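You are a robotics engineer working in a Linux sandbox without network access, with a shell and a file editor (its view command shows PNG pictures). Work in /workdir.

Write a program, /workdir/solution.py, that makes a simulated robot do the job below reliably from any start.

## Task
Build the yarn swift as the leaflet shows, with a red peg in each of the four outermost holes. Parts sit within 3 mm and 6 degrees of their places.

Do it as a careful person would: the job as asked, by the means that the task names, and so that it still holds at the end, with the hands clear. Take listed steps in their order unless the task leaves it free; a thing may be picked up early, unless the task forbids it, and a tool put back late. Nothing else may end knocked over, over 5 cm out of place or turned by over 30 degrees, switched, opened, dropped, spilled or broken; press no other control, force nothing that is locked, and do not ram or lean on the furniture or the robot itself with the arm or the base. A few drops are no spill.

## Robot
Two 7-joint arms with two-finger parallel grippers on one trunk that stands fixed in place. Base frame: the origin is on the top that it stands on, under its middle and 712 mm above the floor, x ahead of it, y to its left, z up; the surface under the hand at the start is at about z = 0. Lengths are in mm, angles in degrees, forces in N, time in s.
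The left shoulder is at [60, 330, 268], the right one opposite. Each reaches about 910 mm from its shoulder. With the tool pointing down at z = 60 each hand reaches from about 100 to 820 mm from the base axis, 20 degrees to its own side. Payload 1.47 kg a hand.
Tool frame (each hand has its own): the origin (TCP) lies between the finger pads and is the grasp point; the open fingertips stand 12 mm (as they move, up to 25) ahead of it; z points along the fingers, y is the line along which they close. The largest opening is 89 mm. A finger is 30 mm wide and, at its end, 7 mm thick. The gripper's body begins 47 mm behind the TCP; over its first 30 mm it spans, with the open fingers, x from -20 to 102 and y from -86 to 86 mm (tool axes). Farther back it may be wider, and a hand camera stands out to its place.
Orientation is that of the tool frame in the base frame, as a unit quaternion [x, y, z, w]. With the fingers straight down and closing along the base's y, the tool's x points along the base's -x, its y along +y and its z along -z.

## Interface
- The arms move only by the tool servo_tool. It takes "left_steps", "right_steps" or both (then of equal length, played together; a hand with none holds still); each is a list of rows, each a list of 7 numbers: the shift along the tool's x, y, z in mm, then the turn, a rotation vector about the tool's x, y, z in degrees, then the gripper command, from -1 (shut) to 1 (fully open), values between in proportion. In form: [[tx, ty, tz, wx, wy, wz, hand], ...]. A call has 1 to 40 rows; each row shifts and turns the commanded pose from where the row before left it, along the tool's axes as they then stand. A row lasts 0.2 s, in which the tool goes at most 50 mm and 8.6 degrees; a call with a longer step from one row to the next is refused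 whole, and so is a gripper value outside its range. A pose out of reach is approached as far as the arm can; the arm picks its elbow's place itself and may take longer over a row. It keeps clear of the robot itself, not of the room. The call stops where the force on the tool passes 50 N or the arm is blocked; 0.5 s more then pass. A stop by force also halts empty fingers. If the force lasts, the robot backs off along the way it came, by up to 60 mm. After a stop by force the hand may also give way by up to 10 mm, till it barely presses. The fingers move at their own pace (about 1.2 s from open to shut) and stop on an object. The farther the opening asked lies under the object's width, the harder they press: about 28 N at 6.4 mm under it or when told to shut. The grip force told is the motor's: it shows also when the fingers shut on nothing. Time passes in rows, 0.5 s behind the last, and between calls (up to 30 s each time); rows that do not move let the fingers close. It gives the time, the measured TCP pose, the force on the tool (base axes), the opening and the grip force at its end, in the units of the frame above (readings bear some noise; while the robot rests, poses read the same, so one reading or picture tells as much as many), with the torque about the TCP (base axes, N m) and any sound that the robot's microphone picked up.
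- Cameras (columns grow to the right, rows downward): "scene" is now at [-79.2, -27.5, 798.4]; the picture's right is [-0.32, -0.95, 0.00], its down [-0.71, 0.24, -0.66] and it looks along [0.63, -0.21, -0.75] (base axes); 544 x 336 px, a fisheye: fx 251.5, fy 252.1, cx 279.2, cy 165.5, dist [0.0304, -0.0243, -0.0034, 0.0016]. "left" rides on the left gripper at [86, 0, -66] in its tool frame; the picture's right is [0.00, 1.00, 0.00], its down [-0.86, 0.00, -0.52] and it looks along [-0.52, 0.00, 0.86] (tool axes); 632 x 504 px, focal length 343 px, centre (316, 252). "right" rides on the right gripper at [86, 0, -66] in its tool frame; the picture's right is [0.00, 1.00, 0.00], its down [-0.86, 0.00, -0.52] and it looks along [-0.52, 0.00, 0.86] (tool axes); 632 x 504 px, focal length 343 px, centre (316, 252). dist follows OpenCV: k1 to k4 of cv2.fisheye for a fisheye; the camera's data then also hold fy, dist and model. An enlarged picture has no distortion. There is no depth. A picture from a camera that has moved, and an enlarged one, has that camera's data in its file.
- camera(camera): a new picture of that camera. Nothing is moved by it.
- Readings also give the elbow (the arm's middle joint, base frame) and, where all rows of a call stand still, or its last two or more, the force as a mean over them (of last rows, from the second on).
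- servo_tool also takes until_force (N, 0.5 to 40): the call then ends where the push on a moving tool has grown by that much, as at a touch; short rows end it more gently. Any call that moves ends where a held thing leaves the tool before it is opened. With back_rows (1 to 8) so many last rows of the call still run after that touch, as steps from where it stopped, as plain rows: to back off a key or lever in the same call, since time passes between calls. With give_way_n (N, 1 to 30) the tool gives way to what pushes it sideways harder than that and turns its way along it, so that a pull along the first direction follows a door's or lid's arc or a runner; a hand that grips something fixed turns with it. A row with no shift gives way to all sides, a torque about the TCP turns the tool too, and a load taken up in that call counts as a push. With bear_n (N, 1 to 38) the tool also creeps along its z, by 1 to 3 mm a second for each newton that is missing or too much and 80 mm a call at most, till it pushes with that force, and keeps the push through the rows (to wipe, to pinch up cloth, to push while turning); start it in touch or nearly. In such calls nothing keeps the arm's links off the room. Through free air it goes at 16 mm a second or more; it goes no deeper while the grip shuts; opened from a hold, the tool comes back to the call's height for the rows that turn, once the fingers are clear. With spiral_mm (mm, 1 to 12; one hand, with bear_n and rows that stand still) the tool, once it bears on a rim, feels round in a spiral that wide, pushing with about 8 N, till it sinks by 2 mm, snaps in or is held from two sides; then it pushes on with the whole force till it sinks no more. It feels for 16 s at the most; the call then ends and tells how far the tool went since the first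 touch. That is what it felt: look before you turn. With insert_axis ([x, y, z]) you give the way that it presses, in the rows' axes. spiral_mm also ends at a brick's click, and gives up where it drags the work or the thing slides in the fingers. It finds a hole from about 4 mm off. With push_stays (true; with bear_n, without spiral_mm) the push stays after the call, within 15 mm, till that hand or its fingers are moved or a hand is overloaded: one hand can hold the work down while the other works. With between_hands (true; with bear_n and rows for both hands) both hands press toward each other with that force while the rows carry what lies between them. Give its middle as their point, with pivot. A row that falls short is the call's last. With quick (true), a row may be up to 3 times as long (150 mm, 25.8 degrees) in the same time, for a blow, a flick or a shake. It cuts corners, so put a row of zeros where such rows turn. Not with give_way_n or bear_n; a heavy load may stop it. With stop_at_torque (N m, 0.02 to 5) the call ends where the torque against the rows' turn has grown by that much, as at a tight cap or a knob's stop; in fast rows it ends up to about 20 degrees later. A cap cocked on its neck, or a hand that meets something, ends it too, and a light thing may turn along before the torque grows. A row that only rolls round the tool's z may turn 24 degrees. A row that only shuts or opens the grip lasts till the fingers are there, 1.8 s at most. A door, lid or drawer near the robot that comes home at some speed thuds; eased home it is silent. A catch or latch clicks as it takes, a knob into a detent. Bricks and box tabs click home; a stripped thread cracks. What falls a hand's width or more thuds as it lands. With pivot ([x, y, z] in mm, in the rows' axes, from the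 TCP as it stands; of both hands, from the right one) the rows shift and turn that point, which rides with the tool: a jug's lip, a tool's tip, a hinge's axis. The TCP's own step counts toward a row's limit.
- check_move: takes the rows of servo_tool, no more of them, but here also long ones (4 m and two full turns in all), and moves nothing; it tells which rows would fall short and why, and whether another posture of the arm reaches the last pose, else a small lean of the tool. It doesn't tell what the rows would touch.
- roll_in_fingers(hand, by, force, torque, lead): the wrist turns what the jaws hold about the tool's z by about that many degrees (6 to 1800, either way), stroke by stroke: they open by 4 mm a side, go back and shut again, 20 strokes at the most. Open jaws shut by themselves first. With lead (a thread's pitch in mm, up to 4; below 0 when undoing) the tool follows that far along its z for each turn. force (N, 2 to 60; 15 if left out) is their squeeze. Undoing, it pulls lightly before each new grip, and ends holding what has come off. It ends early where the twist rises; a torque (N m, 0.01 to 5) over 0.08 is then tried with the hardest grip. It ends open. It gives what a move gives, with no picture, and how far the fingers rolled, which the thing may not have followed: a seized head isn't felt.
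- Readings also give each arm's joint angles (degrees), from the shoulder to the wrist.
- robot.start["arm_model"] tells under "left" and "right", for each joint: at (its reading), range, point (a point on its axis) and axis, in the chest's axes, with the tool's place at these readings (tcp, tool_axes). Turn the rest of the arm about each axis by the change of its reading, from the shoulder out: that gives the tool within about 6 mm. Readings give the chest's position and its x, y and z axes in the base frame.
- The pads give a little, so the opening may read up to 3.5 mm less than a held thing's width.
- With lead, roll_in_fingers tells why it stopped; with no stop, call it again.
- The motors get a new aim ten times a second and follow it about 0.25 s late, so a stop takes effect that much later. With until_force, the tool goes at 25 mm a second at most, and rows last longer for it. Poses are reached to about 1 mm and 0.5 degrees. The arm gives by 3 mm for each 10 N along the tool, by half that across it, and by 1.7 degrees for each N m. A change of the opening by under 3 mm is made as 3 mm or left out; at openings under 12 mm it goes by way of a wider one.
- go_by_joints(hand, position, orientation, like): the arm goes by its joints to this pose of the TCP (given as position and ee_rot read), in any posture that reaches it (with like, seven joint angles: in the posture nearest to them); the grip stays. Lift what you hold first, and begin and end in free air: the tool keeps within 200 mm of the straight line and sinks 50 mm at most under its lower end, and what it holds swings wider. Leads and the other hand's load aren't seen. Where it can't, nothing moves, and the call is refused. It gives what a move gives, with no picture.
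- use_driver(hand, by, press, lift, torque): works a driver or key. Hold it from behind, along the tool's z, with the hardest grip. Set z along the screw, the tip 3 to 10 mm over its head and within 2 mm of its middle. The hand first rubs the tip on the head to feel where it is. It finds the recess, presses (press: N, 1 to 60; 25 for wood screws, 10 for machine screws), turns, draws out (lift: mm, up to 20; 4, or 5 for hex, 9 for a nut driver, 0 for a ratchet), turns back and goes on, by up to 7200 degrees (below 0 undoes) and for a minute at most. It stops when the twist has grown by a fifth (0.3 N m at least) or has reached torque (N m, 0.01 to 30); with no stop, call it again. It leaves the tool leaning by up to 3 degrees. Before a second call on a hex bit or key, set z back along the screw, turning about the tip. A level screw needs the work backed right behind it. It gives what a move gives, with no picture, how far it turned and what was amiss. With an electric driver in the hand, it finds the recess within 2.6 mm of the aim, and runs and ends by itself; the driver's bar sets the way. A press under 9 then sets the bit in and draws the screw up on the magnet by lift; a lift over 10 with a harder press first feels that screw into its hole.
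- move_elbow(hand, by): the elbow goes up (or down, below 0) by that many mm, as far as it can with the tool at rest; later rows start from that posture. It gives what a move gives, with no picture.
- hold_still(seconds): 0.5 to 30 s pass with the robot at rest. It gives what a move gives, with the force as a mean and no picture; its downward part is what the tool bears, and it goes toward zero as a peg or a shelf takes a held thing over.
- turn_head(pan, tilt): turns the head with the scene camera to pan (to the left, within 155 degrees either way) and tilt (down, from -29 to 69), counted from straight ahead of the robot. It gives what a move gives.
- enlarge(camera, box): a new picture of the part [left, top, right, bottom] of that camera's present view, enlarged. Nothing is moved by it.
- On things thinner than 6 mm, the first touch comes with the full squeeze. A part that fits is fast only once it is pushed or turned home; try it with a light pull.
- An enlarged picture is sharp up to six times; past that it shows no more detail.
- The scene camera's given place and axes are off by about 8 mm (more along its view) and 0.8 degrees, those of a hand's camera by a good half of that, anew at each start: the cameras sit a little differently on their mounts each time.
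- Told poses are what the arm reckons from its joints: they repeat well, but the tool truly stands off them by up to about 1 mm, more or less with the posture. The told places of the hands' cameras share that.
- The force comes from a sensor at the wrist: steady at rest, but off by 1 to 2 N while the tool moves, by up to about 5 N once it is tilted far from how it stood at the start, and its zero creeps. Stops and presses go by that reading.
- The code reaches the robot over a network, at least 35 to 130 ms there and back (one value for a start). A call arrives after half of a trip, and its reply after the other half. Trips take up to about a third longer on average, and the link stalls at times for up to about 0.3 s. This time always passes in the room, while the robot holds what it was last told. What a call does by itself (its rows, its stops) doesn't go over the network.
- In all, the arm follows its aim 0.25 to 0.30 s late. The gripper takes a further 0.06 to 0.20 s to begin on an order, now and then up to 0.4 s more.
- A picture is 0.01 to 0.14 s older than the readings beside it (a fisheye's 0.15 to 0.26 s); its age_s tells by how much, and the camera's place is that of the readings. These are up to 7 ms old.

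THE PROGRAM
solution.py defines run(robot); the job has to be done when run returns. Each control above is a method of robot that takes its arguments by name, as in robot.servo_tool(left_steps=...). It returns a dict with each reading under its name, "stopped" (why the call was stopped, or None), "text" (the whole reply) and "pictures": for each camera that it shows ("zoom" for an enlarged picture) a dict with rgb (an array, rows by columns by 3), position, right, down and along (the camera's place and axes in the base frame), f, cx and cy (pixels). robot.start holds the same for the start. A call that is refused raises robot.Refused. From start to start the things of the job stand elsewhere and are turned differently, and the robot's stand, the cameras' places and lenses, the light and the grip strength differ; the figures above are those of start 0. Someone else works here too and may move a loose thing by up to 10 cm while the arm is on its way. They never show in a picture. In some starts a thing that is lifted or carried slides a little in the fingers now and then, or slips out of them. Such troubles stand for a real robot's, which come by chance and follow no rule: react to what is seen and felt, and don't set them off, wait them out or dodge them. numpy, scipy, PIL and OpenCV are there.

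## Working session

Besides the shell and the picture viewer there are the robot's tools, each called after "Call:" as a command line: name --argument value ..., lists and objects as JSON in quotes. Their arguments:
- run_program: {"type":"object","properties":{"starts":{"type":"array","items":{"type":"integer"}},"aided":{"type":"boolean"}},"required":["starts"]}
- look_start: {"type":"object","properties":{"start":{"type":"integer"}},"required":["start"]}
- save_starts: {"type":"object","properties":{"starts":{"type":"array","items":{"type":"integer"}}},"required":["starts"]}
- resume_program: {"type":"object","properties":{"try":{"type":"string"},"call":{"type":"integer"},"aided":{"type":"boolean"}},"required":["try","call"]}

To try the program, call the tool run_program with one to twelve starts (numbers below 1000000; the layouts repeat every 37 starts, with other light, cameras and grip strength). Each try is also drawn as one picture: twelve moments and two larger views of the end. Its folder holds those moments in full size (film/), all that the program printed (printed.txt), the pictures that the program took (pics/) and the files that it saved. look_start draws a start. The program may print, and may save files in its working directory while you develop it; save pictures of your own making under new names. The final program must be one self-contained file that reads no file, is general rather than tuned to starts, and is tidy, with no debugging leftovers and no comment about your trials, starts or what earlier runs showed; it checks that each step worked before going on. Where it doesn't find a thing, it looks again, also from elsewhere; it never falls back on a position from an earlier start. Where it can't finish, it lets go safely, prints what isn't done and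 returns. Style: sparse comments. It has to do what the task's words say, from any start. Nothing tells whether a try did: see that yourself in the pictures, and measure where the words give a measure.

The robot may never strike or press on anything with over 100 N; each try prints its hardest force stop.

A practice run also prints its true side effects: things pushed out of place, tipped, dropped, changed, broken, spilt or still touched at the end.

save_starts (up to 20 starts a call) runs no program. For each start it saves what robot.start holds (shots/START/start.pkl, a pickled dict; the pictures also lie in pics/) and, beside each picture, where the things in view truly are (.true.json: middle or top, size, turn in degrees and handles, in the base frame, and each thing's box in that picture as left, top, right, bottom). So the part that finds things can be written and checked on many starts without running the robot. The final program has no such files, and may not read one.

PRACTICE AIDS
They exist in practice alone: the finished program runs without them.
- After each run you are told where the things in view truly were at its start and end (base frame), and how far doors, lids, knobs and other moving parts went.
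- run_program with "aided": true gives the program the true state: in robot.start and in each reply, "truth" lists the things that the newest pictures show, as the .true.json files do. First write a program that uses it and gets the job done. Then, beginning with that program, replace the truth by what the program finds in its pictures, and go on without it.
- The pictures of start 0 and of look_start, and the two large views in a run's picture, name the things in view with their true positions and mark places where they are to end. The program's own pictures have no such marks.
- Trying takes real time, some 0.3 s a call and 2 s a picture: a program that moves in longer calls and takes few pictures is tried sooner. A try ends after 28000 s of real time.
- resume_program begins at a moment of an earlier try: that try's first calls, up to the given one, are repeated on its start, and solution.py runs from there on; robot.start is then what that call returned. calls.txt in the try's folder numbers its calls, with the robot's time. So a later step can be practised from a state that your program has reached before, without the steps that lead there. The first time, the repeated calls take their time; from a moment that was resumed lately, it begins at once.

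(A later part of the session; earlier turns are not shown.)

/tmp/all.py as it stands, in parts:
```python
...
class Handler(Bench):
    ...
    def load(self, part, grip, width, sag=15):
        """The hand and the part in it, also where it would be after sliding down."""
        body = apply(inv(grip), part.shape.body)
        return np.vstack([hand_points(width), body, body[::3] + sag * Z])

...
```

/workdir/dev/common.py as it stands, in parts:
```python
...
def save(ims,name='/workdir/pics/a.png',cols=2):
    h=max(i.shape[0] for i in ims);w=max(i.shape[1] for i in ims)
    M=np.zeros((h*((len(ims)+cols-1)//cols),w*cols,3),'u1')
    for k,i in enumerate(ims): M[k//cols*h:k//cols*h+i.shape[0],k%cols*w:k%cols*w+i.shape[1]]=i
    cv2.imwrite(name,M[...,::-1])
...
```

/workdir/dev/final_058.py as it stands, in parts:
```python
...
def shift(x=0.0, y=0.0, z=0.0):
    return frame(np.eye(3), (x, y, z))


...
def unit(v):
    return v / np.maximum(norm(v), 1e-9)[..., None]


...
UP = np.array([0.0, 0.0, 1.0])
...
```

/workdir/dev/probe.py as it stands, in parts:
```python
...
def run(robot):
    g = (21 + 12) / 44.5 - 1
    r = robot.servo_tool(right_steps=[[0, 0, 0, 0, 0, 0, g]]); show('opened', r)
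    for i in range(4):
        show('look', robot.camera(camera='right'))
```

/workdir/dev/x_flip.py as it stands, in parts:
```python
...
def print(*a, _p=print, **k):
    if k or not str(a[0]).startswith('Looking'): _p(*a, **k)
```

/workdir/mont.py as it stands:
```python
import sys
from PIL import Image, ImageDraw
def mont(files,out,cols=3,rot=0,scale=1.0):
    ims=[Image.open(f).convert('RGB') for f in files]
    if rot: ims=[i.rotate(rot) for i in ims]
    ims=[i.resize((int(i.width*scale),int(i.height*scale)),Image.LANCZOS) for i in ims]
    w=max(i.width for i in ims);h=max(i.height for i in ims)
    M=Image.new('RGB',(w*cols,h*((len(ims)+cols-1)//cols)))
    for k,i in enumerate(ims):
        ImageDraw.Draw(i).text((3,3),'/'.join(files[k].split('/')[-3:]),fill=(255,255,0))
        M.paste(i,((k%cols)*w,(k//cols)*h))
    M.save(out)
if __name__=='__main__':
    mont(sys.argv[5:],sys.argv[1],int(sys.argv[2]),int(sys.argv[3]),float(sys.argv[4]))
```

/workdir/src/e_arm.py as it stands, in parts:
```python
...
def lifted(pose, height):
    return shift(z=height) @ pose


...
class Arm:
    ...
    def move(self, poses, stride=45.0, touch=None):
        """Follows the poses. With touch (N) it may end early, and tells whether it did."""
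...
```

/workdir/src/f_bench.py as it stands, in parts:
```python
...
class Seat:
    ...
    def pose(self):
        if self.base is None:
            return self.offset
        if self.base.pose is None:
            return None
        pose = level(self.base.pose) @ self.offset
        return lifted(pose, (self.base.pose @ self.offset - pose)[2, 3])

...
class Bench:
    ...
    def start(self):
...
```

View /workdir/pics/a127.png

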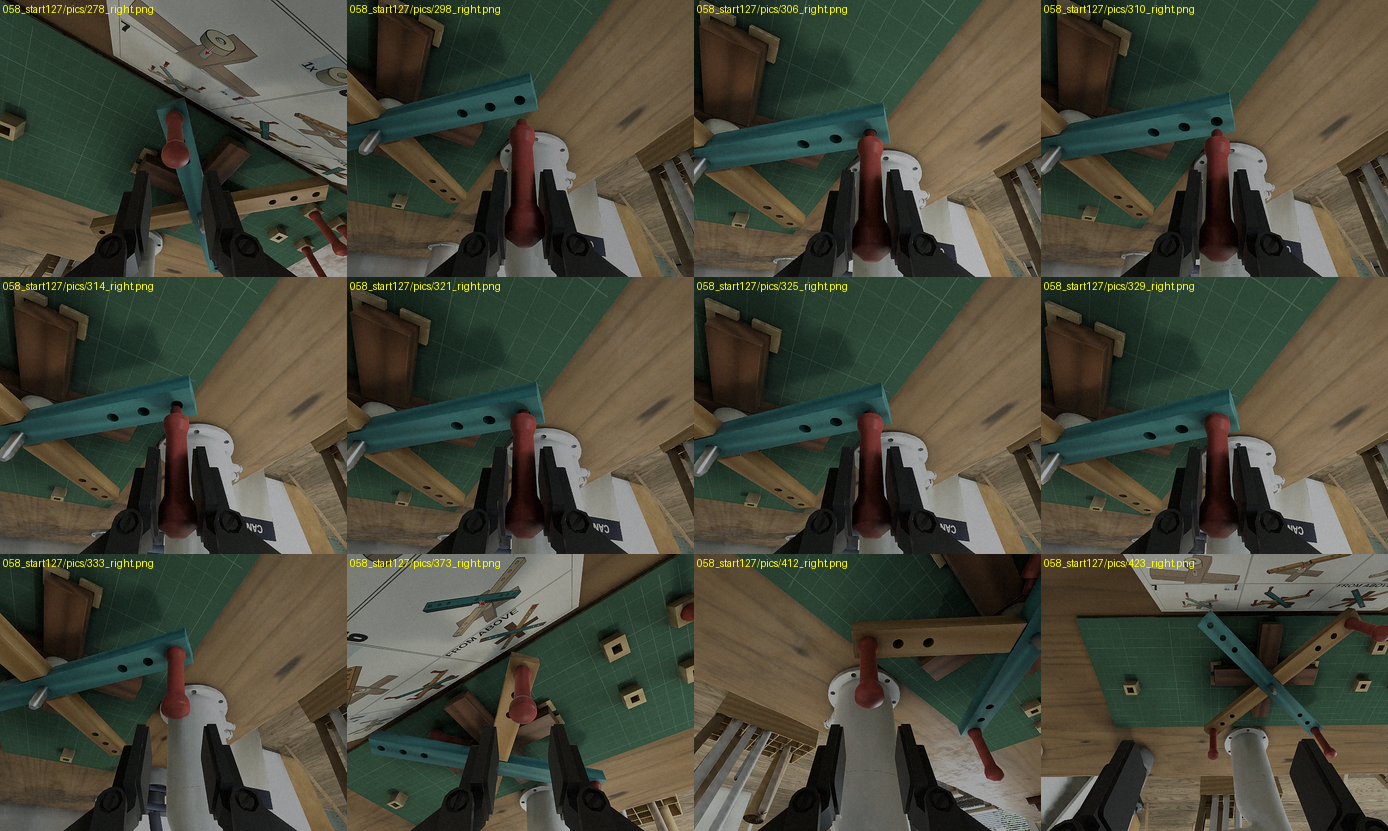

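```bash
cd /workdir && P=runs/058_start127/pics && python mont.py pics/b127.png 4 0 0.7 $P/263_zoom.png $P/266_zoom.png $P/275_zoom.png $P/279_zoom.png $P/299_zoom.png $P/302_zoom.png $P/307_zoom.png $P/311_zoom.png && python - <<'E'
from PIL import Image
import numpy as np
a=np.array(Image.open('/workdir/pics/b127.png')).astype(float)
Image.fromarray(np.clip(255*(a/255*1.6)**.8,0,255).astype('u1')).save('/workdir/pics/b127.png')
import json,glob
for n in (250,253,258,262,265,270,274,298,301,306,310,314,317,321,325,329):
    d=json.load(open(f'/workdir/runs/058_start127/pics/{n}_right.json')); print(n,d['position'],np.round(d['along'],3))
E
awk 'NR>=212 && NR<=296' runs/058_start127/calls.txt | tr '\n' ';' | sed 's/servo_tool/S/g;s/camera/C/g;s/enlarge/E/g;s/ s / /g'; echo; cat dev/mini.py; cat dev/probe.py | head -30
```

```text
250 [475.1, -191.7, 245.0] [-0.443 -0.253 -0.86 ]
253 [474.0, -189.1, 217.9] [-0.441 -0.266 -0.857]
258 [475.0, -189.5, 208.2] [-0.441 -0.266 -0.857]
262 [474.5, -189.8, 201.4] [-0.441 -0.266 -0.857]
265 [474.5, -189.8, 199.2] [-0.441 -0.266 -0.857]
270 [474.2, -190.0, 199.1] [-0.441 -0.266 -0.858]
274 [474.8, -189.8, 197.8] [-0.441 -0.266 -0.857]
298 [218.2, -554.2, 224.8] [-0.365  0.62  -0.695]
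301 [217.7, -551.6, 196.8] [-0.359  0.616 -0.701]
306 [217.6, -551.8, 186.6] [-0.359  0.617 -0.7  ]
310 [217.3, -551.3, 201.1] [-0.359  0.617 -0.701]
314 [210.7, -554.7, 191.6] [-0.315  0.641 -0.7  ]
317 [211.4, -555.4, 191.1] [-0.32   0.642 -0.697]
321 [211.4, -554.9, 181.7] [-0.321  0.641 -0.697]
325 [215.5, -561.6, 181.2] [-0.32   0.642 -0.697]
329 [215.7, -561.6, 172.8] [-0.321  0.642 -0.697]
212 285.9 C;213 286.0 E;214 289.0 S;215 290.6 S;216 292.6 S;217 292.6 C;218 292.7 E;219 293.2 check_move;220 299.4 S;221 299.4 C;222 299.5 E;223 302.6 S;224 302.7 C;225 302.7 E;226 311.8 S;227 319.0 S;228 319.1 C;229 319.1 E;230 321.4 S;231 322.6 S;232 322.7 C;233 322.7 E;234 324.6 S;235 324.6 C;236 324.7 E;237 327.6 S;238 328.8 S;239 328.9 C;240 329.0 E;241 330.7 S;242 331.9 S;243 332.0 C;244 332.0 E;245 333.7 S;246 335.7 S;247 335.8 C;248 335.8 E;249 337.4 move_elbow;250 338.3 check_move;251 339.5 S;252 339.6 check_move;253 343.6 S;254 343.6 C;255 343.6 E;256 346.6 S;257 346.6 C;258 346.7 E;259 349.7 S;260 351.1 S;261 353.3 S;262 353.3 C;263 353.4 E;264 353.6 check_move;265 357.4 S;266 357.4 C;267 357.4 E;268 360.9 S;269 360.9 C;270 361.0 E;271 370.2 S;272 377.4 S;273 377.4 C;274 377.5 E;275 385.7 S;276 388.1 S;277 388.1 C;278 388.2 E;279 390.7 S;280 390.7 C;281 390.8 E;282 393.2 S;283 393.2 C;284 393.3 E;285 402.5 S;286 409.7 S;287 409.9 C;288 409.9 E;289 412.7 S;290 412.8 C;291 412.8 E;292 415.3 S;293 416.7 S;294 416.8 C;295 416.8 E;296 418.5 S;
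import numpy as np, pickle
from scipy.spatial.transform import Rotation as Rot
LOG=open('log.txt','w')
def log(*a):
    print(*a,file=LOG,flush=True)
def down(yaw, pitch=0.0, roll=0.0):
    "tool x (camera side) points along yaw"
    return Rot.from_euler('z',yaw,degrees=True).as_matrix()@np.diag([1.,-1,-1])@Rot.from_euler('y',pitch,degrees=True).as_matrix()@Rot.from_euler('x',roll,degrees=True).as_matrix()
class Bot:
    def __init__(s,robot):
        s.r=robot; s.last=robot.start; s.g={'left':1.,'right':1.}
    def pose(s,h):
        return np.array(s.last[h+'_position']),Rot.from_quat(s.last[h+'_ee_rot']).as_matrix()
    def rows(s,h,p,R,step=40,turn=7):
        p0,R0=s.pose(h)
        if R is None: R=R0
        w=Rot.from_matrix(R0.T@R).as_rotvec(degrees=True); d=np.array(p)-p0
        n=int(max(1,np.ceil(np.linalg.norm(d)/step),np.ceil(np.linalg.norm(w)/turn)))
        out=[]
        for i in range(n):
            Ri=R0@Rot.from_rotvec(w*i/n,degrees=True).as_matrix()
            out.append([float(v) for v in (*(Ri.T@d/n),*(w/n),s.g[h])])
        return out
    def show(s,h,tag=''):
        r=s.last
        log(tag,r['t'],h,r[h+'_position'],r[h+'_ee_rot'],'F',r[h+'_contact_force'],'T',r[h+'_torque'],'open',r[h+'_opening'],r[h+'_gripper_force'],r[h+'_joint angles'],r['stopped'],{k:v for k,v in r.items() if not k.startswith(('left_','right_','chest','head')) and k not in('t','text','truth','pictures','stopped')})
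    def move(s,h,p,R=None,step=40,**kw):
        rows=s.rows(h,p,R,step)
        for i in range(0,len(rows),40):
            s.last=s.r.servo_tool(**{h+'_steps':rows[i:i+40]},**kw)
        s.show(h,'move %s'%np.round(p,1))
        return s.last
    def grip(s,h,mm):
        s.g[h]=float(np.clip(mm/89*2-1,-1,1))
        s.last=s.r.servo_tool(**{h+'_steps':[[0,0,0,0,0,0,s.g[h]]]})
        s.show(h,'grip %s'%mm)
    def go(s,h,p,R,**kw):
        try:
            s.last=s.r.go_by_joints(hand=h,position=[float(v) for v in p],orientation=[float(v) for v in Rot.from_matrix(R).as_quat()],**kw)
            s.show(h,'go'); return True
        except s.r.Refused as e:
            log('refused',p,e); return False
    def pic(s,h):
        return s.r.camera(camera=h)['pictures'][h]
    def zoom(s,cam,p,X,half):
        u,v = proj(p,X)
        u=np.clip(u,half*1.25,632-half*1.25); v=np.clip(v,half,504-half)
        return s.r.enlarge(camera=cam, box=[int(u-half),int(v-half),int(u+half),int(v+half)])['pictures']['zoom']
def proj(p, X):
    d = np.array(X,float)-p['position']
    return np.array([p['cx']+p['f']*d@p['right']/(d@p['along']), p['cy']+p['f']*d@p['down']/(d@p['along'])])
BASE={'left':np.array([60.,330]),'right':np.array([60.,-330])}
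def wrap(a): return (a+180)%360-180
def polar(h,p,R):
    d=p[:2]-BASE[h]; az=np.degrees(np.arctan2(d[1],d[0]))
    return np.array([az,np.hypot(*d),p[2],wrap(np.degrees(np.arctan2(R[1,0],R[0,0]))-az)])
def unpolar(h,q):
    a=np.radians(q[0]); return np.array([*(BASE[h]+q[1]*np.array([np.cos(a),np.sin(a)])),q[2]]),down(q[0]+q[3])
def arc(b,h,q1):
    p,R=b.pose(h); q0=polar(h,p,R); q1=np.array(q1,float); d=q1-q0
    n=int(np.ceil(max(1,abs(d[0]+d[3])/7.5,np.linalg.norm([np.radians(d[0])*max(q0[1],q1[1]),d[1],d[2]])/40)))
    rows=[]
    for i in range(1,n+1):
        p1,R1=unpolar(h,q0+d*i/n)
        rows.append([float(v) for v in (*(R.T@(p1-p)),*Rot.from_matrix(R.T@R1).as_rotvec(degrees=True),b.g[h])]); p,R=p1,R1
    rows+=[[0,0,0,0,0,0,b.g[h]]]*2
    for i in range(0,len(rows),40):
        b.last=b.r.servo_tool(**{h+'_steps':rows[i:i+40]})
    b.show(h,'arc %s'%np.round(p,1))
def at(h,x,y,z,psi):
    q=polar(h,np.array([x,y,z],float),np.eye(3)); q[3]=psi; return q
import numpy as np
def show(tag, r):
    out = []
    for t in r.get('truth') or []:
        if t['name'] in ('swift peg', 'teal swift arm', 'plain swift arm', 'swift spindle', 'swift collar') and (t['name'] != 'swift peg' or t['centre'][1] > -400):
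            out.append('%s %s y%s t%s' % (t['name'].replace('swift ', '').replace(' arm', ''), t['centre'], t['yaw'], t['tilt']))
    print(tag, r.get('t'), r.get('right_position'), r.get('right_contact_force'), r.get('right_opening'), r.get('heard', ''), '|', '; '.join(out))
def run(robot):
    g = (21 + 12) / 44.5 - 1
    r = robot.servo_tool(right_steps=[[0, 0, 0, 0, 0, 0, g]]); show('opened', r)
    for i in range(4):
        show('look', robot.camera(camera='right'))
```

View /workdir/pics/b127.png

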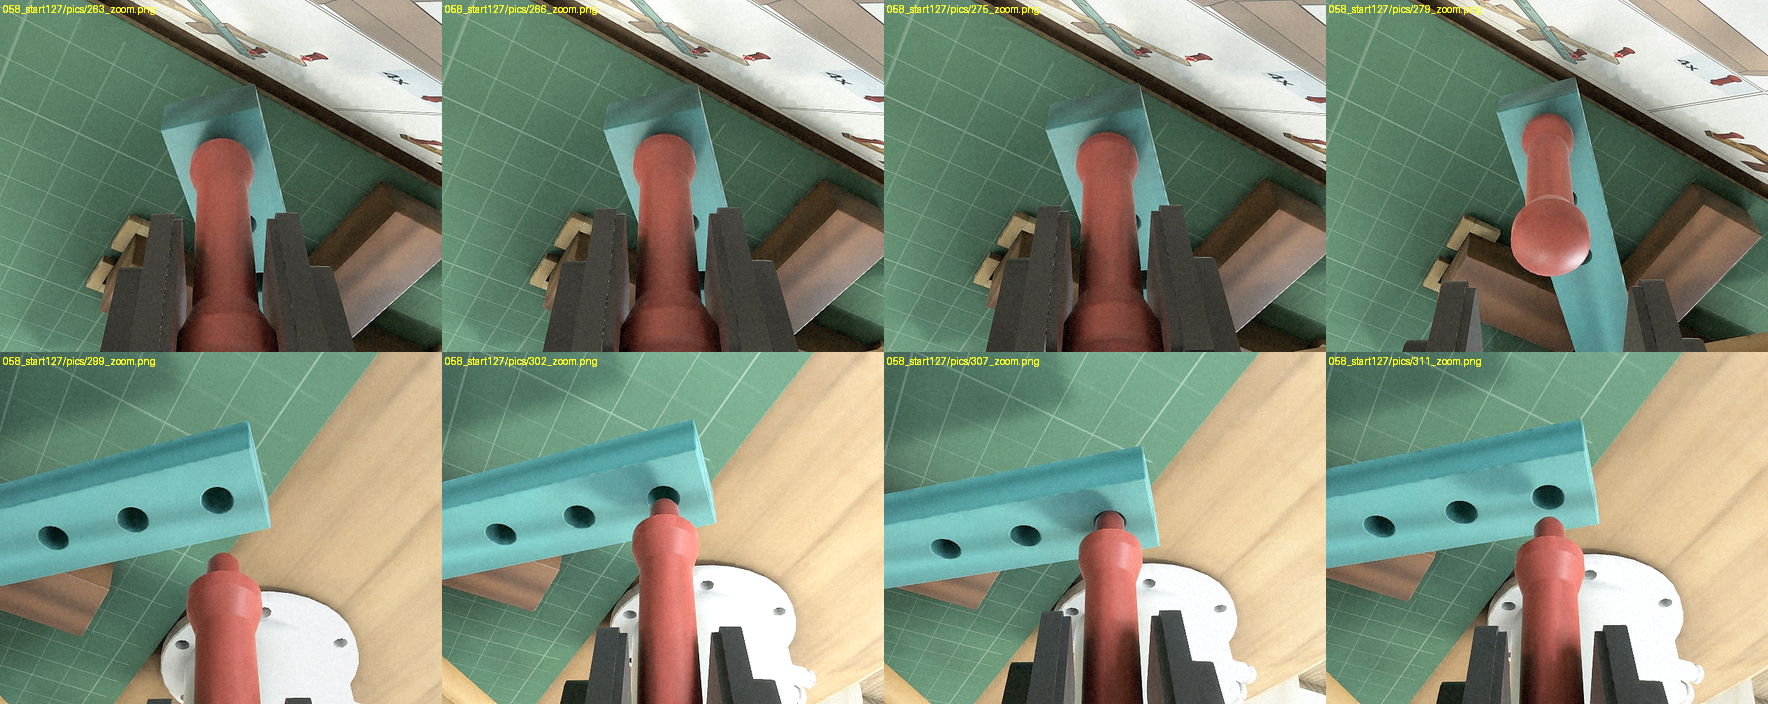

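```bash
cd /workdir && cat src/h_job.py src/z_run.py | grep -v '#D$' && sed -n '/def is_mounted/,$p' src/f_bench.py | grep -v '#D$' && sed -n '/def play/,/def set_fingers/p' src/e_arm.py && sed -n '/def settle/,/def lower_peg/p' src/g_handle.py | grep -v '#D$'; cat > solution.py <<'E'
def show(r):
    out = []
    for t in r.get('truth') or []:
        if t['name'] in ('swift peg', 'teal swift arm', 'plain swift arm', 'swift spindle', 'swift collar') and t['centre'][1] > -520:
            out.append('%s %s y%s t%s' % (t['name'].replace('swift ', '').replace(' arm', ''), t['centre'], t['yaw'], t['tilt']))
    print('; '.join(out).replace('.0', ''))
def run(robot):
    print(robot.start.get('heard'), robot.start.get('right_contact_force'))
    show(robot.camera(camera='right')); show(robot.camera(camera='scene'))
E
```

```text
# ---------------------------------------------------------------- the job

class Job(Handler):
    def open_seats(self):
        """The seats that are to be filled next.

        The teal arm gets both its pegs first. A lone peg would tip an end that rests low.
        """
        done, pegs = self.steps_done(), self.stands[0].pose[:3, 3]
        if done < len(self.stack):
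            return [self.stack[done]]
        holes = [hole for hole in self.holes if not self.is_filled(hole)]
        holes = [hole for hole in holes if hole.base is holes[-1].base]
        firm = [hole for hole in holes if hole.base.pose[2, 0] * hole.offset[0, 3] > -TEAL_ROCK / 2]
        return sorted(firm or holes, key=lambda hole: -norm(hole.pose[:3, 3] - pegs))

    def room_for(self, seat):
        """The space that has to be free for a seat; for a bar, down to the mat."""
        pose = seat.pose if seat.base is self.foot or self.steps_done() > 3 else (
            self.stack[3].pose @ seat.offset)
        l, w, h = seat.shape.half
        return box((-l, l), (-w, w), (-h + 8 if seat.shape.is_round else -60, 100)).moved(pose)

    def free_stands(self, part):
        return [stand for stand in self.stands if stand.shape is part.shape
                and not any(stand.is_near(other) for other in self.parts if other is not self.held)]

    def free_spots(self, part):
        """Seats where a part can lie out of the way with the same side up, the best first."""
        shape, up = part.shape, part.pose[2, :3]
        if shape in (PEG, SPINDLE) and is_upright(part.pose):
            return self.free_stands(part)
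        if shape.is_round:
            rest = turn(y=0 if is_upright(part.pose) else 90)
        else:
            rest = turn(x=90 * round(heading(up[::-1]) / 90))
        body = apply(rest, shape.body)
        places = np.array([shift(x, y) @ turn(z=yaw) for x in range(-110, 111, 22)
                           for y in range(-520, 521, 26) for yaw in range(0, 360, 30)])
        points = apply(places, body[::len(body) // 50 | 1])
        over_mat = (np.abs(points[..., :2]) < (150, 390)).all(-1).mean(1)
        places[:, 2, 3] = MAT_TOP * (over_mat > 0) - body[:, 2].min()
        poses = self.board @ places @ rest
        points = apply(poses, shape.body[::len(body) // 50 | 1])
        taken = self.obstacles(part) + [self.room_for(seat) for seat in self.stack]
        room = np.min([solid.distance(points).min(1) for solid in taken], 0)
        reach = norm(poses[:, :3, 3] - self.arm.base)
        scores = (np.minimum(room, 70 if shape.is_round else 45)
                  - norm(poses[:, :3, 3] - part.centre) / 25
                  - np.maximum(0, np.maximum(240 - reach, reach - 600)) / 2)
        scores[(room < 10) | (over_mat > 0) & (over_mat < 0.8)] = -np.inf
        spots = []
        while len(spots) < 16 and np.isfinite(scores.max()):
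            best = scores.argmax()
            spots.append(Seat(shape, None, poses[best]))
            scores[norm(points - points[best]).max(1) < 50] = -np.inf
        return spots

    def set_aside(self, part):
        return self.transfer(part, self.free_spots(part))

    def clear_round(self, solids, margin, but):
        """Sets aside a loose part that lies within the margin of the solids, if there is one."""
        return any(self.set_aside(other) for other in self.loose_parts()
                   if other is not but and other.pose is not None
                   and not self.is_mounted(other)
                   and not is_clear([other.pose], other.shape.body, solids, margin))

    def hunt(self, part):
        """Looks for a part from other sides, and beyond the ends of the board."""
        for x, spin, span in ((115, None, 600), (-10, 75, 450), (-10, -75, 450), (115, None, 250)):
            self.take_stock(self.survey(x, spin, span))
            if part.pose is not None:
                return True
        return False

    def fill(self, seats):
        """Does one thing toward filling one of the seats; tells whether there was any to do."""
        def urgency(part):
            return (part.pose is None, not any(seat.is_near(part) for seat in seats),
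                    any(stand.is_near(part) for stand in self.stands))

        self.ease_shoulder()
        wanted = [part for part in self.loose_parts() if part.shape is seats[0].shape]
        for part in sorted(wanted, key=urgency):
            if part.pose is None:
                return self.hunt(part)
            room = [self.room_for(seats[0])]
            if (self.clear_round(room, 4, part)
                    or self.transfer(part, seats)
                    or self.turn_over(part) and (self.transfer(part, seats) or self.set_aside(part))
                    or self.clear_round(part.solids, 40, part)
                    or self.clear_round(room, 30, part)
                    or self.set_aside(part)
                    or self.drag(part)):
                return True
            if not self.doubt(part.shape, part.pose):
                self.forget(part)
                return True
        return False

    def set_down(self):
        """Puts the held part back in a stand or on a free spot."""
        self.close_look(None, apply(self.arm.pose, self.in_hand[:3, 3]))
        part, grip = self.held, inv(self.in_hand)
        for _, seat in sorted(self.puts(grip, self.free_spots(part)), key=lambda put: put[0])[:60]:
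            if self.has_room(part, seat, grip, self.width) and self.carry(seat):
                return self.insert(seat)

    def free_hand(self):
        """Lets go of whatever is held, gently, and takes the hand up."""
        arm = self.arm
        with suppress(Trouble):
            self.dismiss_helper()
        with suppress(Trouble):
            if self.is_holding():
                self.set_down()
        with suppress(Trouble):
            if self.is_holding():
                arm.move([lifted(arm.pose, 25 - arm.pose[2, 3])], stride=4, touch=3)
        self.held = None
        if arm.grip_command == -1:
            arm.set_fingers(arm.opening + 12)
        for _ in range(2):
            with suppress(Trouble):
                arm.move([lifted(arm.pose, max(0, 220 - arm.pose[2, 3]))], stride=20)
                arm.raise_elbow()
                return

    def look_again(self):
        for x in (115, 80, 20):
            self.free_hand()
            with suppress(Trouble):
                return self.take_stock(self.survey(x))
        raise Trouble("the board can't be looked over")

    def build(self):
        """Works until a fresh look shows all seats filled, or nothing more can be tried."""
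        fresh, record = True, 0
        while self.setbacks < 10:
            seats = self.open_seats()
            if len(self.built_parts()) > record:
                record, self.setbacks = len(self.built_parts()), 0
            else:
                self.setbacks += 1
            try:
                if seats and self.fill(seats):
                    fresh = False
                    continue
                if fresh:
                    return
            except Trouble as trouble:
                print(f"Looking again: {trouble}")
            self.look_again()
            fresh = True
        raise Trouble("too many attempts have failed")

    def undone(self):
        return [part.name for part in self.loose_parts()] if self.parts else ["all parts"]


def run(robot):
    job = Job(robot)
    try:
        job.start()
        job.build()
        missing = job.undone()
    except (Trouble, robot.Refused) as trouble:
        print(f"Stopped: {trouble}")
        if job.parts:
            job.free_hand()
        missing = job.undone() + ["the last check"]
    print(f"Not done: {', '.join(missing)}." if missing else "The yarn swift is built.")
    def is_mounted(self, part):
        """Whether a part is on the hub, or stands in a hole or a stand, however badly."""
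        return norm((part.centre - self.foot.centre)[:2]) < 8 or any(
            seat.is_near(part, 30, 20, 42) for seat in self.holes + self.stands)

    def is_filled(self, seat):
        return any(seat.holds(part) for part in self.parts if part is not self.held)

    def steps_done(self):
        return max((n for n, seat in enumerate(self.stack, 1) if self.is_filled(seat)), default=0)

    def built_parts(self):
        pegs = [part for part in self.parts
                if part is not self.held and any(hole.holds(part) for hole in self.holes)]
        return self.parts[:self.steps_done() + 1] + pegs

    def loose_parts(self):
        built = self.built_parts()
        return [part for part in self.parts if part not in built]

    def take_stock(self, views):
        """Measures all parts anew. Those built in under the arms may be hidden, but can't leave."""
        self.follow_board(views)
        done = self.steps_done()
        captive = self.parts[:min(done + 1, 4)] if done else []
        lost = [part for part in self.parts if not self.track(part, views) and part not in captive]
        for part in lost:
            part.pose = None
        for part in lost:
            self.find(part, views)
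    def play(self, rows, **options):
        """Returns why the rows were stopped, or None."""
        for i in range(0, len(rows), 40):
            reply = self.robot.servo_tool(**{f"{self.name}_steps": rows[i:i + 40]}, **options)
            self.readings.update(reply)
            if reply["stopped"]:
                return reply["stopped"]
        return None

    def move(self, poses, stride=45.0, touch=None):
        """Follows the poses. With touch (N) it may end early, and tells whether it did."""
        steps, last = [], self.pose
        for pose in poses:
            step = untwist(inv(last) @ pose)
            n = int(max(norm(step[:3]) / stride, norm(step[3:]) / 8.4)) + 1
            steps += [np.r_[apply(turn(*-step[3:] * i / n), step[:3]), step[3:]] / n
                      for i in range(n)]
            last = pose
        steps = np.vstack([steps, np.zeros((2, 6))])
        # Shifts count in tenths of a mm; what rounding takes from one row goes to the next.
        steps[:, :3] = np.diff(steps[:, :3].cumsum(0).round(1), axis=0, prepend=0)
        options = {"until_force": touch} if touch else {}
        stopped = self.play([self.row(step) for step in steps], **options)
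        if stopped and (not touch or "left the tool" in stopped):
            raise Trouble(stopped)
        if not stopped and norm(self.pose[:3, 3] - last[:3, 3]) > 10:
            raise Trouble("the arm fell short")
        return bool(stopped)

    def set_fingers(self, opening):
    def settle(self, seat, resting):
        """Lowers an entered peg in stages; tells whether its shoulder came to rest on the arm."""
        rest, before = self.true_place(seat)[2, 3] - 0.35, -np.inf
        for rock in (TEAL_ROCK, 0, -TEAL_ROCK) if seat.base.shape is TEAL_ARM else (0, -0.8):
            gap = self.gap_at(seat, rest + rock)
            if resting < gap < np.inf and not rock:
                self.zigzag(seat, rest + 0.5, rest)
                gap = self.gap_at(seat, rest)
            if gap == np.inf:
                break
            now = self.held.centre[2] - gap
            if before - now > 1.4:  # the arm gave way, and may want to come back up
                if self.gap_at(seat, before + 0.5) < resting + 0.3:
                    return True
                gap = self.gap_at(seat, rest + rock)
            if gap < resting - rock / 4:
                return True
            before = now
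        return False

    def lower_peg(self, seat, resting):
```

Call:
resume_program --try "058_start127" --call 270 --aided true

```text
start 127: the program ran to its end; ended at 361 s after 2 calls; force stops 0; side effects: swift peg2 is still touched; picture: runs/059_start127/film.png
truly, at the start (base frame, mm): swift cross foot middle [363.0, -15.0, 18.0], turned -91.0 degrees; swift collar middle [305.0, -134.0, 17.0], turned 74.0 degrees; plain swift arm middle [163.0, -112.0, 15.0], turned -89.0 degrees; teal swift arm middle [114.0, -642.0, 14.0], turned 99.0 degrees; swift peg middle [255.0, -580.0, 53.0], turned -90.0 degrees; swift peg middle [255.0, -665.0, 53.0], turned -90.0 degrees; swift peg middle [345.0, -580.0, 53.0], turned -90.0 degrees; swift peg middle [345.0, -665.0, 53.0], turned -90.0 degrees; jute pouch middle [635.0, -93.0, 310.0], turned -90.0 degrees; twine roll middle [623.0, -333.0, 246.0], turned -90.0 degrees; twine roll middle [623.0, -333.0, 322.0], turned -90.0 degrees; yarn swift leaflet middle [510.0, -350.0, 133.0], turned -90.0 degrees; sealed crayon case middle [625.0, 136.0, 422.0], turned -90.0 degrees; twine roll middle [623.0, -397.0, 246.0], turned -90.0 degrees; big clear tub middle [623.0, -397.0, 296.0], turned -90.0 degrees; twine roll middle [623.0, -397.0, 322.0], turned -90.0 degrees
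truly, at the end (base frame, mm): swift cross foot middle [285.0, -350.0, 18.0], turned 180.0 degrees; swift spindle middle [285.0, -349.0, 54.0], turned -149.0 degrees; swift collar middle [284.0, -349.0, 41.0], turned 25.0 degrees; plain swift arm middle [285.0, -349.0, 61.0], turned 135.0 degrees; teal swift arm middle [285.0, -349.0, 61.0], turned -135.0 degrees; swift peg middle [402.0, -232.0, 99.0], turned -14.0 degrees; swift peg middle [168.0, -466.0, 121.0], turned -105.0 degrees; swift project board middle [265.0, -350.0, 14.0], turned -90.0 degrees; swift bottom foot middle [285.0, -350.0, 18.0], turned -90.0 degrees; paper towel roll middle [590.0, 433.0, 302.0], turned 90.0 degrees; yarn swift leaflet middle [510.0, -350.0, 133.0], turned -90.0 degrees; sealed crayon case middle [625.0, 136.0, 422.0], turned -90.0 degrees; left socket flap middle [579.0, 400.0, 4.0], turned to -0.0 degrees (shut 0.0, open 95.0)
truly, parts that move: left socket flap turns from 0 (shut) to 95 (open) degrees: -0 at the start, -0 to -0 on the way, -0 at the end
None [0.2, 0.0, 0.6]
spindle [285, -349, 54] y-149 t0; collar [284, -349, 41] y25 t0; plain [285, -349, 61] y135 t0; teal [285, -349, 61] y-135 t1; peg [168, -466, 121] y-105 t0
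spindle [285, -349, 54] y-149 t0; collar [284, -349, 41] y25 t0; plain [285, -349, 61] y135 t0; teal [285, -349, 61] y-135 t1; peg [402, -232, 99] y-14 t1; peg [168, -466, 121] y-105 t0
```

Call:
resume_program --try "058_start127" --call 272 --aided true

```text
start 127: the program ran to its end; ended at 378 s after 2 calls; force stops 0; side effects: swift peg2 is still touched; picture: runs/060_start127/film.png
truly, at the start (base frame, mm): swift cross foot middle [363.0, -15.0, 18.0], turned -91.0 degrees; swift collar middle [305.0, -134.0, 17.0], turned 74.0 degrees; plain swift arm middle [163.0, -112.0, 15.0], turned -89.0 degrees; teal swift arm middle [114.0, -642.0, 14.0], turned 99.0 degrees; swift peg middle [255.0, -580.0, 53.0], turned -90.0 degrees; swift peg middle [255.0, -665.0, 53.0], turned -90.0 degrees; swift peg middle [345.0, -580.0, 53.0], turned -90.0 degrees; swift peg middle [345.0, -665.0, 53.0], turned -90.0 degrees; jute pouch middle [635.0, -93.0, 310.0], turned -90.0 degrees; twine roll middle [623.0, -333.0, 246.0], turned -90.0 degrees; twine roll middle [623.0, -333.0, 322.0], turned -90.0 degrees; yarn swift leaflet middle [510.0, -350.0, 133.0], turned -90.0 degrees; sealed crayon case middle [625.0, 136.0, 422.0], turned -90.0 degrees; twine roll middle [623.0, -397.0, 246.0], turned -90.0 degrees; big clear tub middle [623.0, -397.0, 296.0], turned -90.0 degrees; twine roll middle [623.0, -397.0, 322.0], turned -90.0 degrees
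truly, at the end (base frame, mm): swift cross foot middle [285.0, -350.0, 18.0], turned -180.0 degrees; swift spindle middle [286.0, -350.0, 54.0], turned -148.0 degrees; swift collar middle [285.0, -351.0, 41.0], turned 15.0 degrees; plain swift arm middle [286.0, -350.0, 61.0], turned 132.0 degrees; teal swift arm middle [286.0, -350.0, 61.0], turned -138.0 degrees; swift peg middle [332.0, -294.0, 26.0], turned 130.0 degrees; swift peg middle [164.0, -460.0, 116.0], turned -99.0 degrees; swift project board middle [265.0, -350.0, 14.0], turned -90.0 degrees; swift bottom foot middle [284.0, -350.0, 18.0], turned -90.0 degrees; paper towel roll middle [590.0, 433.0, 302.0], turned 90.0 degrees; yarn swift leaflet middle [511.0, -351.0, 133.0], turned -90.0 degrees; sealed crayon case middle [625.0, 136.0, 422.0], turned -90.0 degrees; left socket flap middle [579.0, 400.0, 4.0], turned to -0.0 degrees (shut 0.0, open 95.0)
truly, parts that move: left socket flap turns from 0 (shut) to 95 (open) degrees: -0 at the start, -0 to -0 on the way, -0 at the end
None [0.1, -0.3, 0.0]
spindle [286, -350, 54] y-148 t2; collar [285, -351, 41] y15 t0; plain [286, -350, 61] y132 t0; teal [286, -350, 61] y-138 t1; peg [332, -294, 26] y130 t103; peg [164, -460, 116] y-99 t1
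spindle [286, -350, 54] y-148 t2; collar [285, -351, 41] y15 t0; plain [286, -350, 61] y132 t0; teal [286, -350, 61] y-138 t1; peg [332, -294, 26] y130 t103; peg [164, -460, 116] y-99 t1
```

```bash
cd /workdir && cp solution.py dev/probe2.py && cp dev/final_058.py solution.py
```

```text
(no output)
```

```bash
cd /workdir && sed -n '/^class Arm/,/def to_polar/p' src/e_arm.py && sed -n '/def row/,/def can_follow/p' src/e_arm.py && sed -n '/^class Bench/,/def park_idle_arm/p' src/f_bench.py | grep -v '#D$' && cat > dev/t_127.py <<'E'


def run(robot):
    import os
    rng = np.random.default_rng(int.from_bytes(os.urandom(4), 'big'))
    r = robot.hold_still(seconds=0.5)
    arm = Arm(robot, 'right', dict(r)); arm.grip_command = -1
    home = arm.pose.copy(); out = unit(np.array([-1., -1, 0]))
    def zig(start, end):
        drops = arm.pose[2, 3] - home[2, 3] - np.linspace(start, end, max(5, int(abs(end - start) / 0.3)))
        left = np.arange(len(drops))[::-1]
        sways = np.minimum(1.6, 0.35 * left) * (-1) ** left
        return arm.move([shift(*s * out - d * UP) @ arm.pose for s, d in zip(sways, drops)], 1.5, touch=5)
    def state():
        T = robot.camera(camera='scene')['truth']
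        far = [t for t in T if t['name'] == 'swift peg' and t['centre'][0] > 200 and t['centre'][1] > -520]
        teal = [t for t in T if t['name'] == 'teal swift arm'][0]
        return (int(far[0]['centre'][2]) if far else 0), '%d,%d/%d/%d' % (*teal['centre'][:2], teal['yaw'], teal['tilt'])
    log = []
    for k in range(6):
        zig(-2.2, -10.2); a = state()
        zig(-10.2, -3.2); b = state()
        log.append('%d %s > %d' % (*a, b[0]))
        if min(a[0], b[0]) < 90: break
        arm.move([lifted(home, 5), shift(*rng.normal(0, .25, 2)) @ home], 4, touch=8)
    print(' | '.join(log))
E
python - <<'E'
s=open('/workdir/dev/final_058.py').read()+open('/workdir/dev/t_127.py').read()
open('/workdir/solution.py','w').write(s)
E
```

```text
class Arm:
    def __init__(self, robot, name, readings):
        self.robot, self.name, self.readings = robot, name, readings
        shoulder = np.add(readings["chest position"], robot.start["arm_model"][name]["point"][0])
        self.base = shoulder * (1, 1, 0)
        self.mount_error = np.zeros(6)
        self.grip_command = 1.0

    @property
    def pose(self):
        axes = Rotation.from_quat(self.readings[f"{self.name}_ee_rot"]).as_matrix()
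        return frame(axes, self.readings[f"{self.name}_position"])

    @property
    def opening(self):
        return self.readings[f"{self.name}_opening"]

    @property
    def joints(self):
        return list(self.readings[f"{self.name}_joint angles"])

    def to_polar(self, pose):
    def row(self, step):
        return [float(v) for v in step] + [self.grip_command]

    def can_follow(self, *paths):
class Bench:
    """What is known of the things on the table, and the means to look at them and move there."""

    def __init__(self, robot):
        self.robot, self.arm, self.held = robot, None, None
        self.parts, self.stack, self.holes = [], [], []
        self.helping = []  # the other hand's solids, while it is over the mat
        self.false_finds, self.setbacks = [], 0

    def start(self):
        readings = dict(self.robot.start)
        arms = [Arm(self.robot, name, readings) for name in ("left", "right")]
        patch = mat_from_head(self.robot)
        side = np.sign(patch[:, 1].mean())
        self.arm, self.idle = arms if side > 0 else arms[::-1]
        inner_end = side * np.percentile(side * patch[:, 1], 0.5)
        self.board = shift(np.percentile(patch[:, 0], 99) - 138, inner_end + side * 380)
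        self.park_idle_arm(-side)
        self.furnish()
        self.arm.move([lifted(self.arm.pose, max(0, 330 - self.arm.pose[2, 3]))])
        for _ in range(3):
            views = self.survey()
            self.board, share = mat_in_views(views)
            self.furnish()
            if share > 0.65 and self.calibrate(views):
                break
        else:
            raise Trouble("the board could not be measured")
        tones = np.vstack([view.tones[is_green(view.tones)] for view in views])
        self.tint = np.median(tones, 0)
        self.list_parts()
        self.take_stock(views)

    def list_parts(self):
        self.foot = foot = Part("bottom foot", BOTTOM_FOOT, self.board @ JIG)
        self.spindle = Part("spindle", SPINDLE, self.board @ SPINDLE_STAND)
        plain, teal = Part("plain arm", PLAIN_ARM), Part("teal arm", TEAL_ARM)
        self.parts = [foot, Part("cross foot", CROSS_FOOT), self.spindle, Part("collar", COLLAR),
                      plain, teal] + [Part("peg", PEG, self.board @ at) for at in PEG_STANDS]
        self.stack = [Seat(CROSS_FOOT, foot, turn(z=90), 24),
                      Seat(SPINDLE, foot, shift(z=36), 20),
                      Seat(COLLAR, foot, shift(z=23), 68),
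                      Seat(PLAIN_ARM, foot, shift(z=ARM_HEIGHT) @ turn(z=45), 46),
                      Seat(TEAL_ARM, plain, turn(z=90), 46)]
        self.holes = [Seat(PEG, bar, shift(side * PEG_HOLES[-1], 0, 40), 15)
                      for bar in (plain, teal) for side in (-1, 1)]

    def park_idle_arm(self, side):
```

Call:
resume_program --try "058_start127" --call 270 --aided true

```text
start 127: the program ran to its end; ended at 554 s after 43 calls; force stops 0; side effects: swift peg2 is still touched; picture: runs/061_start127/film.png
truly, at the start (base frame, mm): swift cross foot middle [363.0, -15.0, 18.0], turned -91.0 degrees; swift collar middle [305.0, -134.0, 17.0], turned 74.0 degrees; plain swift arm middle [163.0, -112.0, 15.0], turned -89.0 degrees; teal swift arm middle [114.0, -642.0, 14.0], turned 99.0 degrees; swift peg middle [255.0, -580.0, 53.0], turned -90.0 degrees; swift peg middle [255.0, -665.0, 53.0], turned -90.0 degrees; swift peg middle [345.0, -580.0, 53.0], turned -90.0 degrees; swift peg middle [345.0, -665.0, 53.0], turned -90.0 degrees; jute pouch middle [635.0, -93.0, 310.0], turned -90.0 degrees; twine roll middle [623.0, -333.0, 246.0], turned -90.0 degrees; twine roll middle [623.0, -333.0, 322.0], turned -90.0 degrees; yarn swift leaflet middle [510.0, -350.0, 133.0], turned -90.0 degrees; sealed crayon case middle [625.0, 136.0, 422.0], turned -90.0 degrees; twine roll middle [623.0, -397.0, 246.0], turned -90.0 degrees; big clear tub middle [623.0, -397.0, 296.0], turned -90.0 degrees; twine roll middle [623.0, -397.0, 322.0], turned -90.0 degrees
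truly, at the end (base frame, mm): swift cross foot middle [285.0, -350.0, 18.0], turned 180.0 degrees; swift spindle middle [284.0, -350.0, 54.0], turned -148.0 degrees; swift collar middle [284.0, -350.0, 41.0], turned 23.0 degrees; plain swift arm middle [285.0, -350.0, 61.0], turned 135.0 degrees; teal swift arm middle [285.0, -350.0, 61.0], turned -135.0 degrees; swift peg middle [403.0, -234.0, 99.0], turned -15.0 degrees; swift peg middle [168.0, -466.0, 121.0], turned -105.0 degrees; swift project board middle [265.0, -350.0, 14.0], turned -90.0 degrees; swift bottom foot middle [285.0, -350.0, 18.0], turned -90.0 degrees; paper towel roll middle [590.0, 433.0, 302.0], turned 90.0 degrees; yarn swift leaflet middle [510.0, -350.0, 133.0], turned -90.0 degrees; sealed crayon case middle [625.0, 136.0, 422.0], turned -90.0 degrees; left socket flap middle [579.0, 400.0, 4.0], turned to -0.0 degrees (shut 0.0, open 95.0)
truly, parts that move: left socket flap turns from 0 (shut) to 95 (open) degrees: -0 at the start, -0 to -0 on the way, -0 at the end
99 285,-350/-135/1 > 99 | 99 285,-350/-135/1 > 99 | 99 285,-350/-135/1 > 99 | 99 285,-350/-135/1 > 99 | 99 285,-350/-135/1 > 99 | 99 285,-350/-135/1 > 99
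```

Call:
resume_program --try "058_start127" --call 270 --aided true

```text
start 127: the program ran to its end; ended at 554 s after 43 calls; force stops 0; side effects: swift peg2 is still touched; picture: runs/062_start127/film.png
truly, at the start (base frame, mm): swift cross foot middle [363.0, -15.0, 18.0], turned -91.0 degrees; swift collar middle [305.0, -134.0, 17.0], turned 74.0 degrees; plain swift arm middle [163.0, -112.0, 15.0], turned -89.0 degrees; teal swift arm middle [114.0, -642.0, 14.0], turned 99.0 degrees; swift peg middle [255.0, -580.0, 53.0], turned -90.0 degrees; swift peg middle [255.0, -665.0, 53.0], turned -90.0 degrees; swift peg middle [345.0, -580.0, 53.0], turned -90.0 degrees; swift peg middle [345.0, -665.0, 53.0], turned -90.0 degrees; jute pouch middle [635.0, -93.0, 310.0], turned -90.0 degrees; twine roll middle [623.0, -333.0, 246.0], turned -90.0 degrees; twine roll middle [623.0, -333.0, 322.0], turned -90.0 degrees; yarn swift leaflet middle [510.0, -350.0, 133.0], turned -90.0 degrees; sealed crayon case middle [625.0, 136.0, 422.0], turned -90.0 degrees; twine roll middle [623.0, -397.0, 246.0], turned -90.0 degrees; big clear tub middle [623.0, -397.0, 296.0], turned -90.0 degrees; twine roll middle [623.0, -397.0, 322.0], turned -90.0 degrees
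truly, at the end (base frame, mm): swift cross foot middle [285.0, -350.0, 18.0], turned 180.0 degrees; swift spindle middle [285.0, -350.0, 54.0], turned -147.0 degrees; swift collar middle [284.0, -350.0, 41.0], turned 22.0 degrees; plain swift arm middle [285.0, -350.0, 61.0], turned 135.0 degrees; teal swift arm middle [285.0, -350.0, 61.0], turned -135.0 degrees; swift peg middle [403.0, -234.0, 99.0], turned -15.0 degrees; swift peg middle [168.0, -466.0, 121.0], turned -105.0 degrees; swift project board middle [265.0, -350.0, 14.0], turned -90.0 degrees; swift bottom foot middle [285.0, -350.0, 18.0], turned -90.0 degrees; paper towel roll middle [590.0, 433.0, 302.0], turned 90.0 degrees; yarn swift leaflet middle [510.0, -350.0, 133.0], turned -90.0 degrees; sealed crayon case middle [625.0, 136.0, 422.0], turned -90.0 degrees; left socket flap middle [579.0, 400.0, 4.0], turned to -0.0 degrees (shut 0.0, open 95.0)
truly, parts that move: left socket flap turns from 0 (shut) to 95 (open) degrees: -0 at the start, -0 to -0 on the way, -0 at the end
99 285,-350/-135/1 > 99 | 99 285,-350/-135/1 > 99 | 99 285,-350/-135/1 > 99 | 99 285,-350/-135/1 > 99 | 99 285,-350/-135/1 > 99 | 99 285,-350/-135/1 > 99
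```

```bash
cd /workdir && cp dev/final_058.py solution.py
```

```text
(no output)
```

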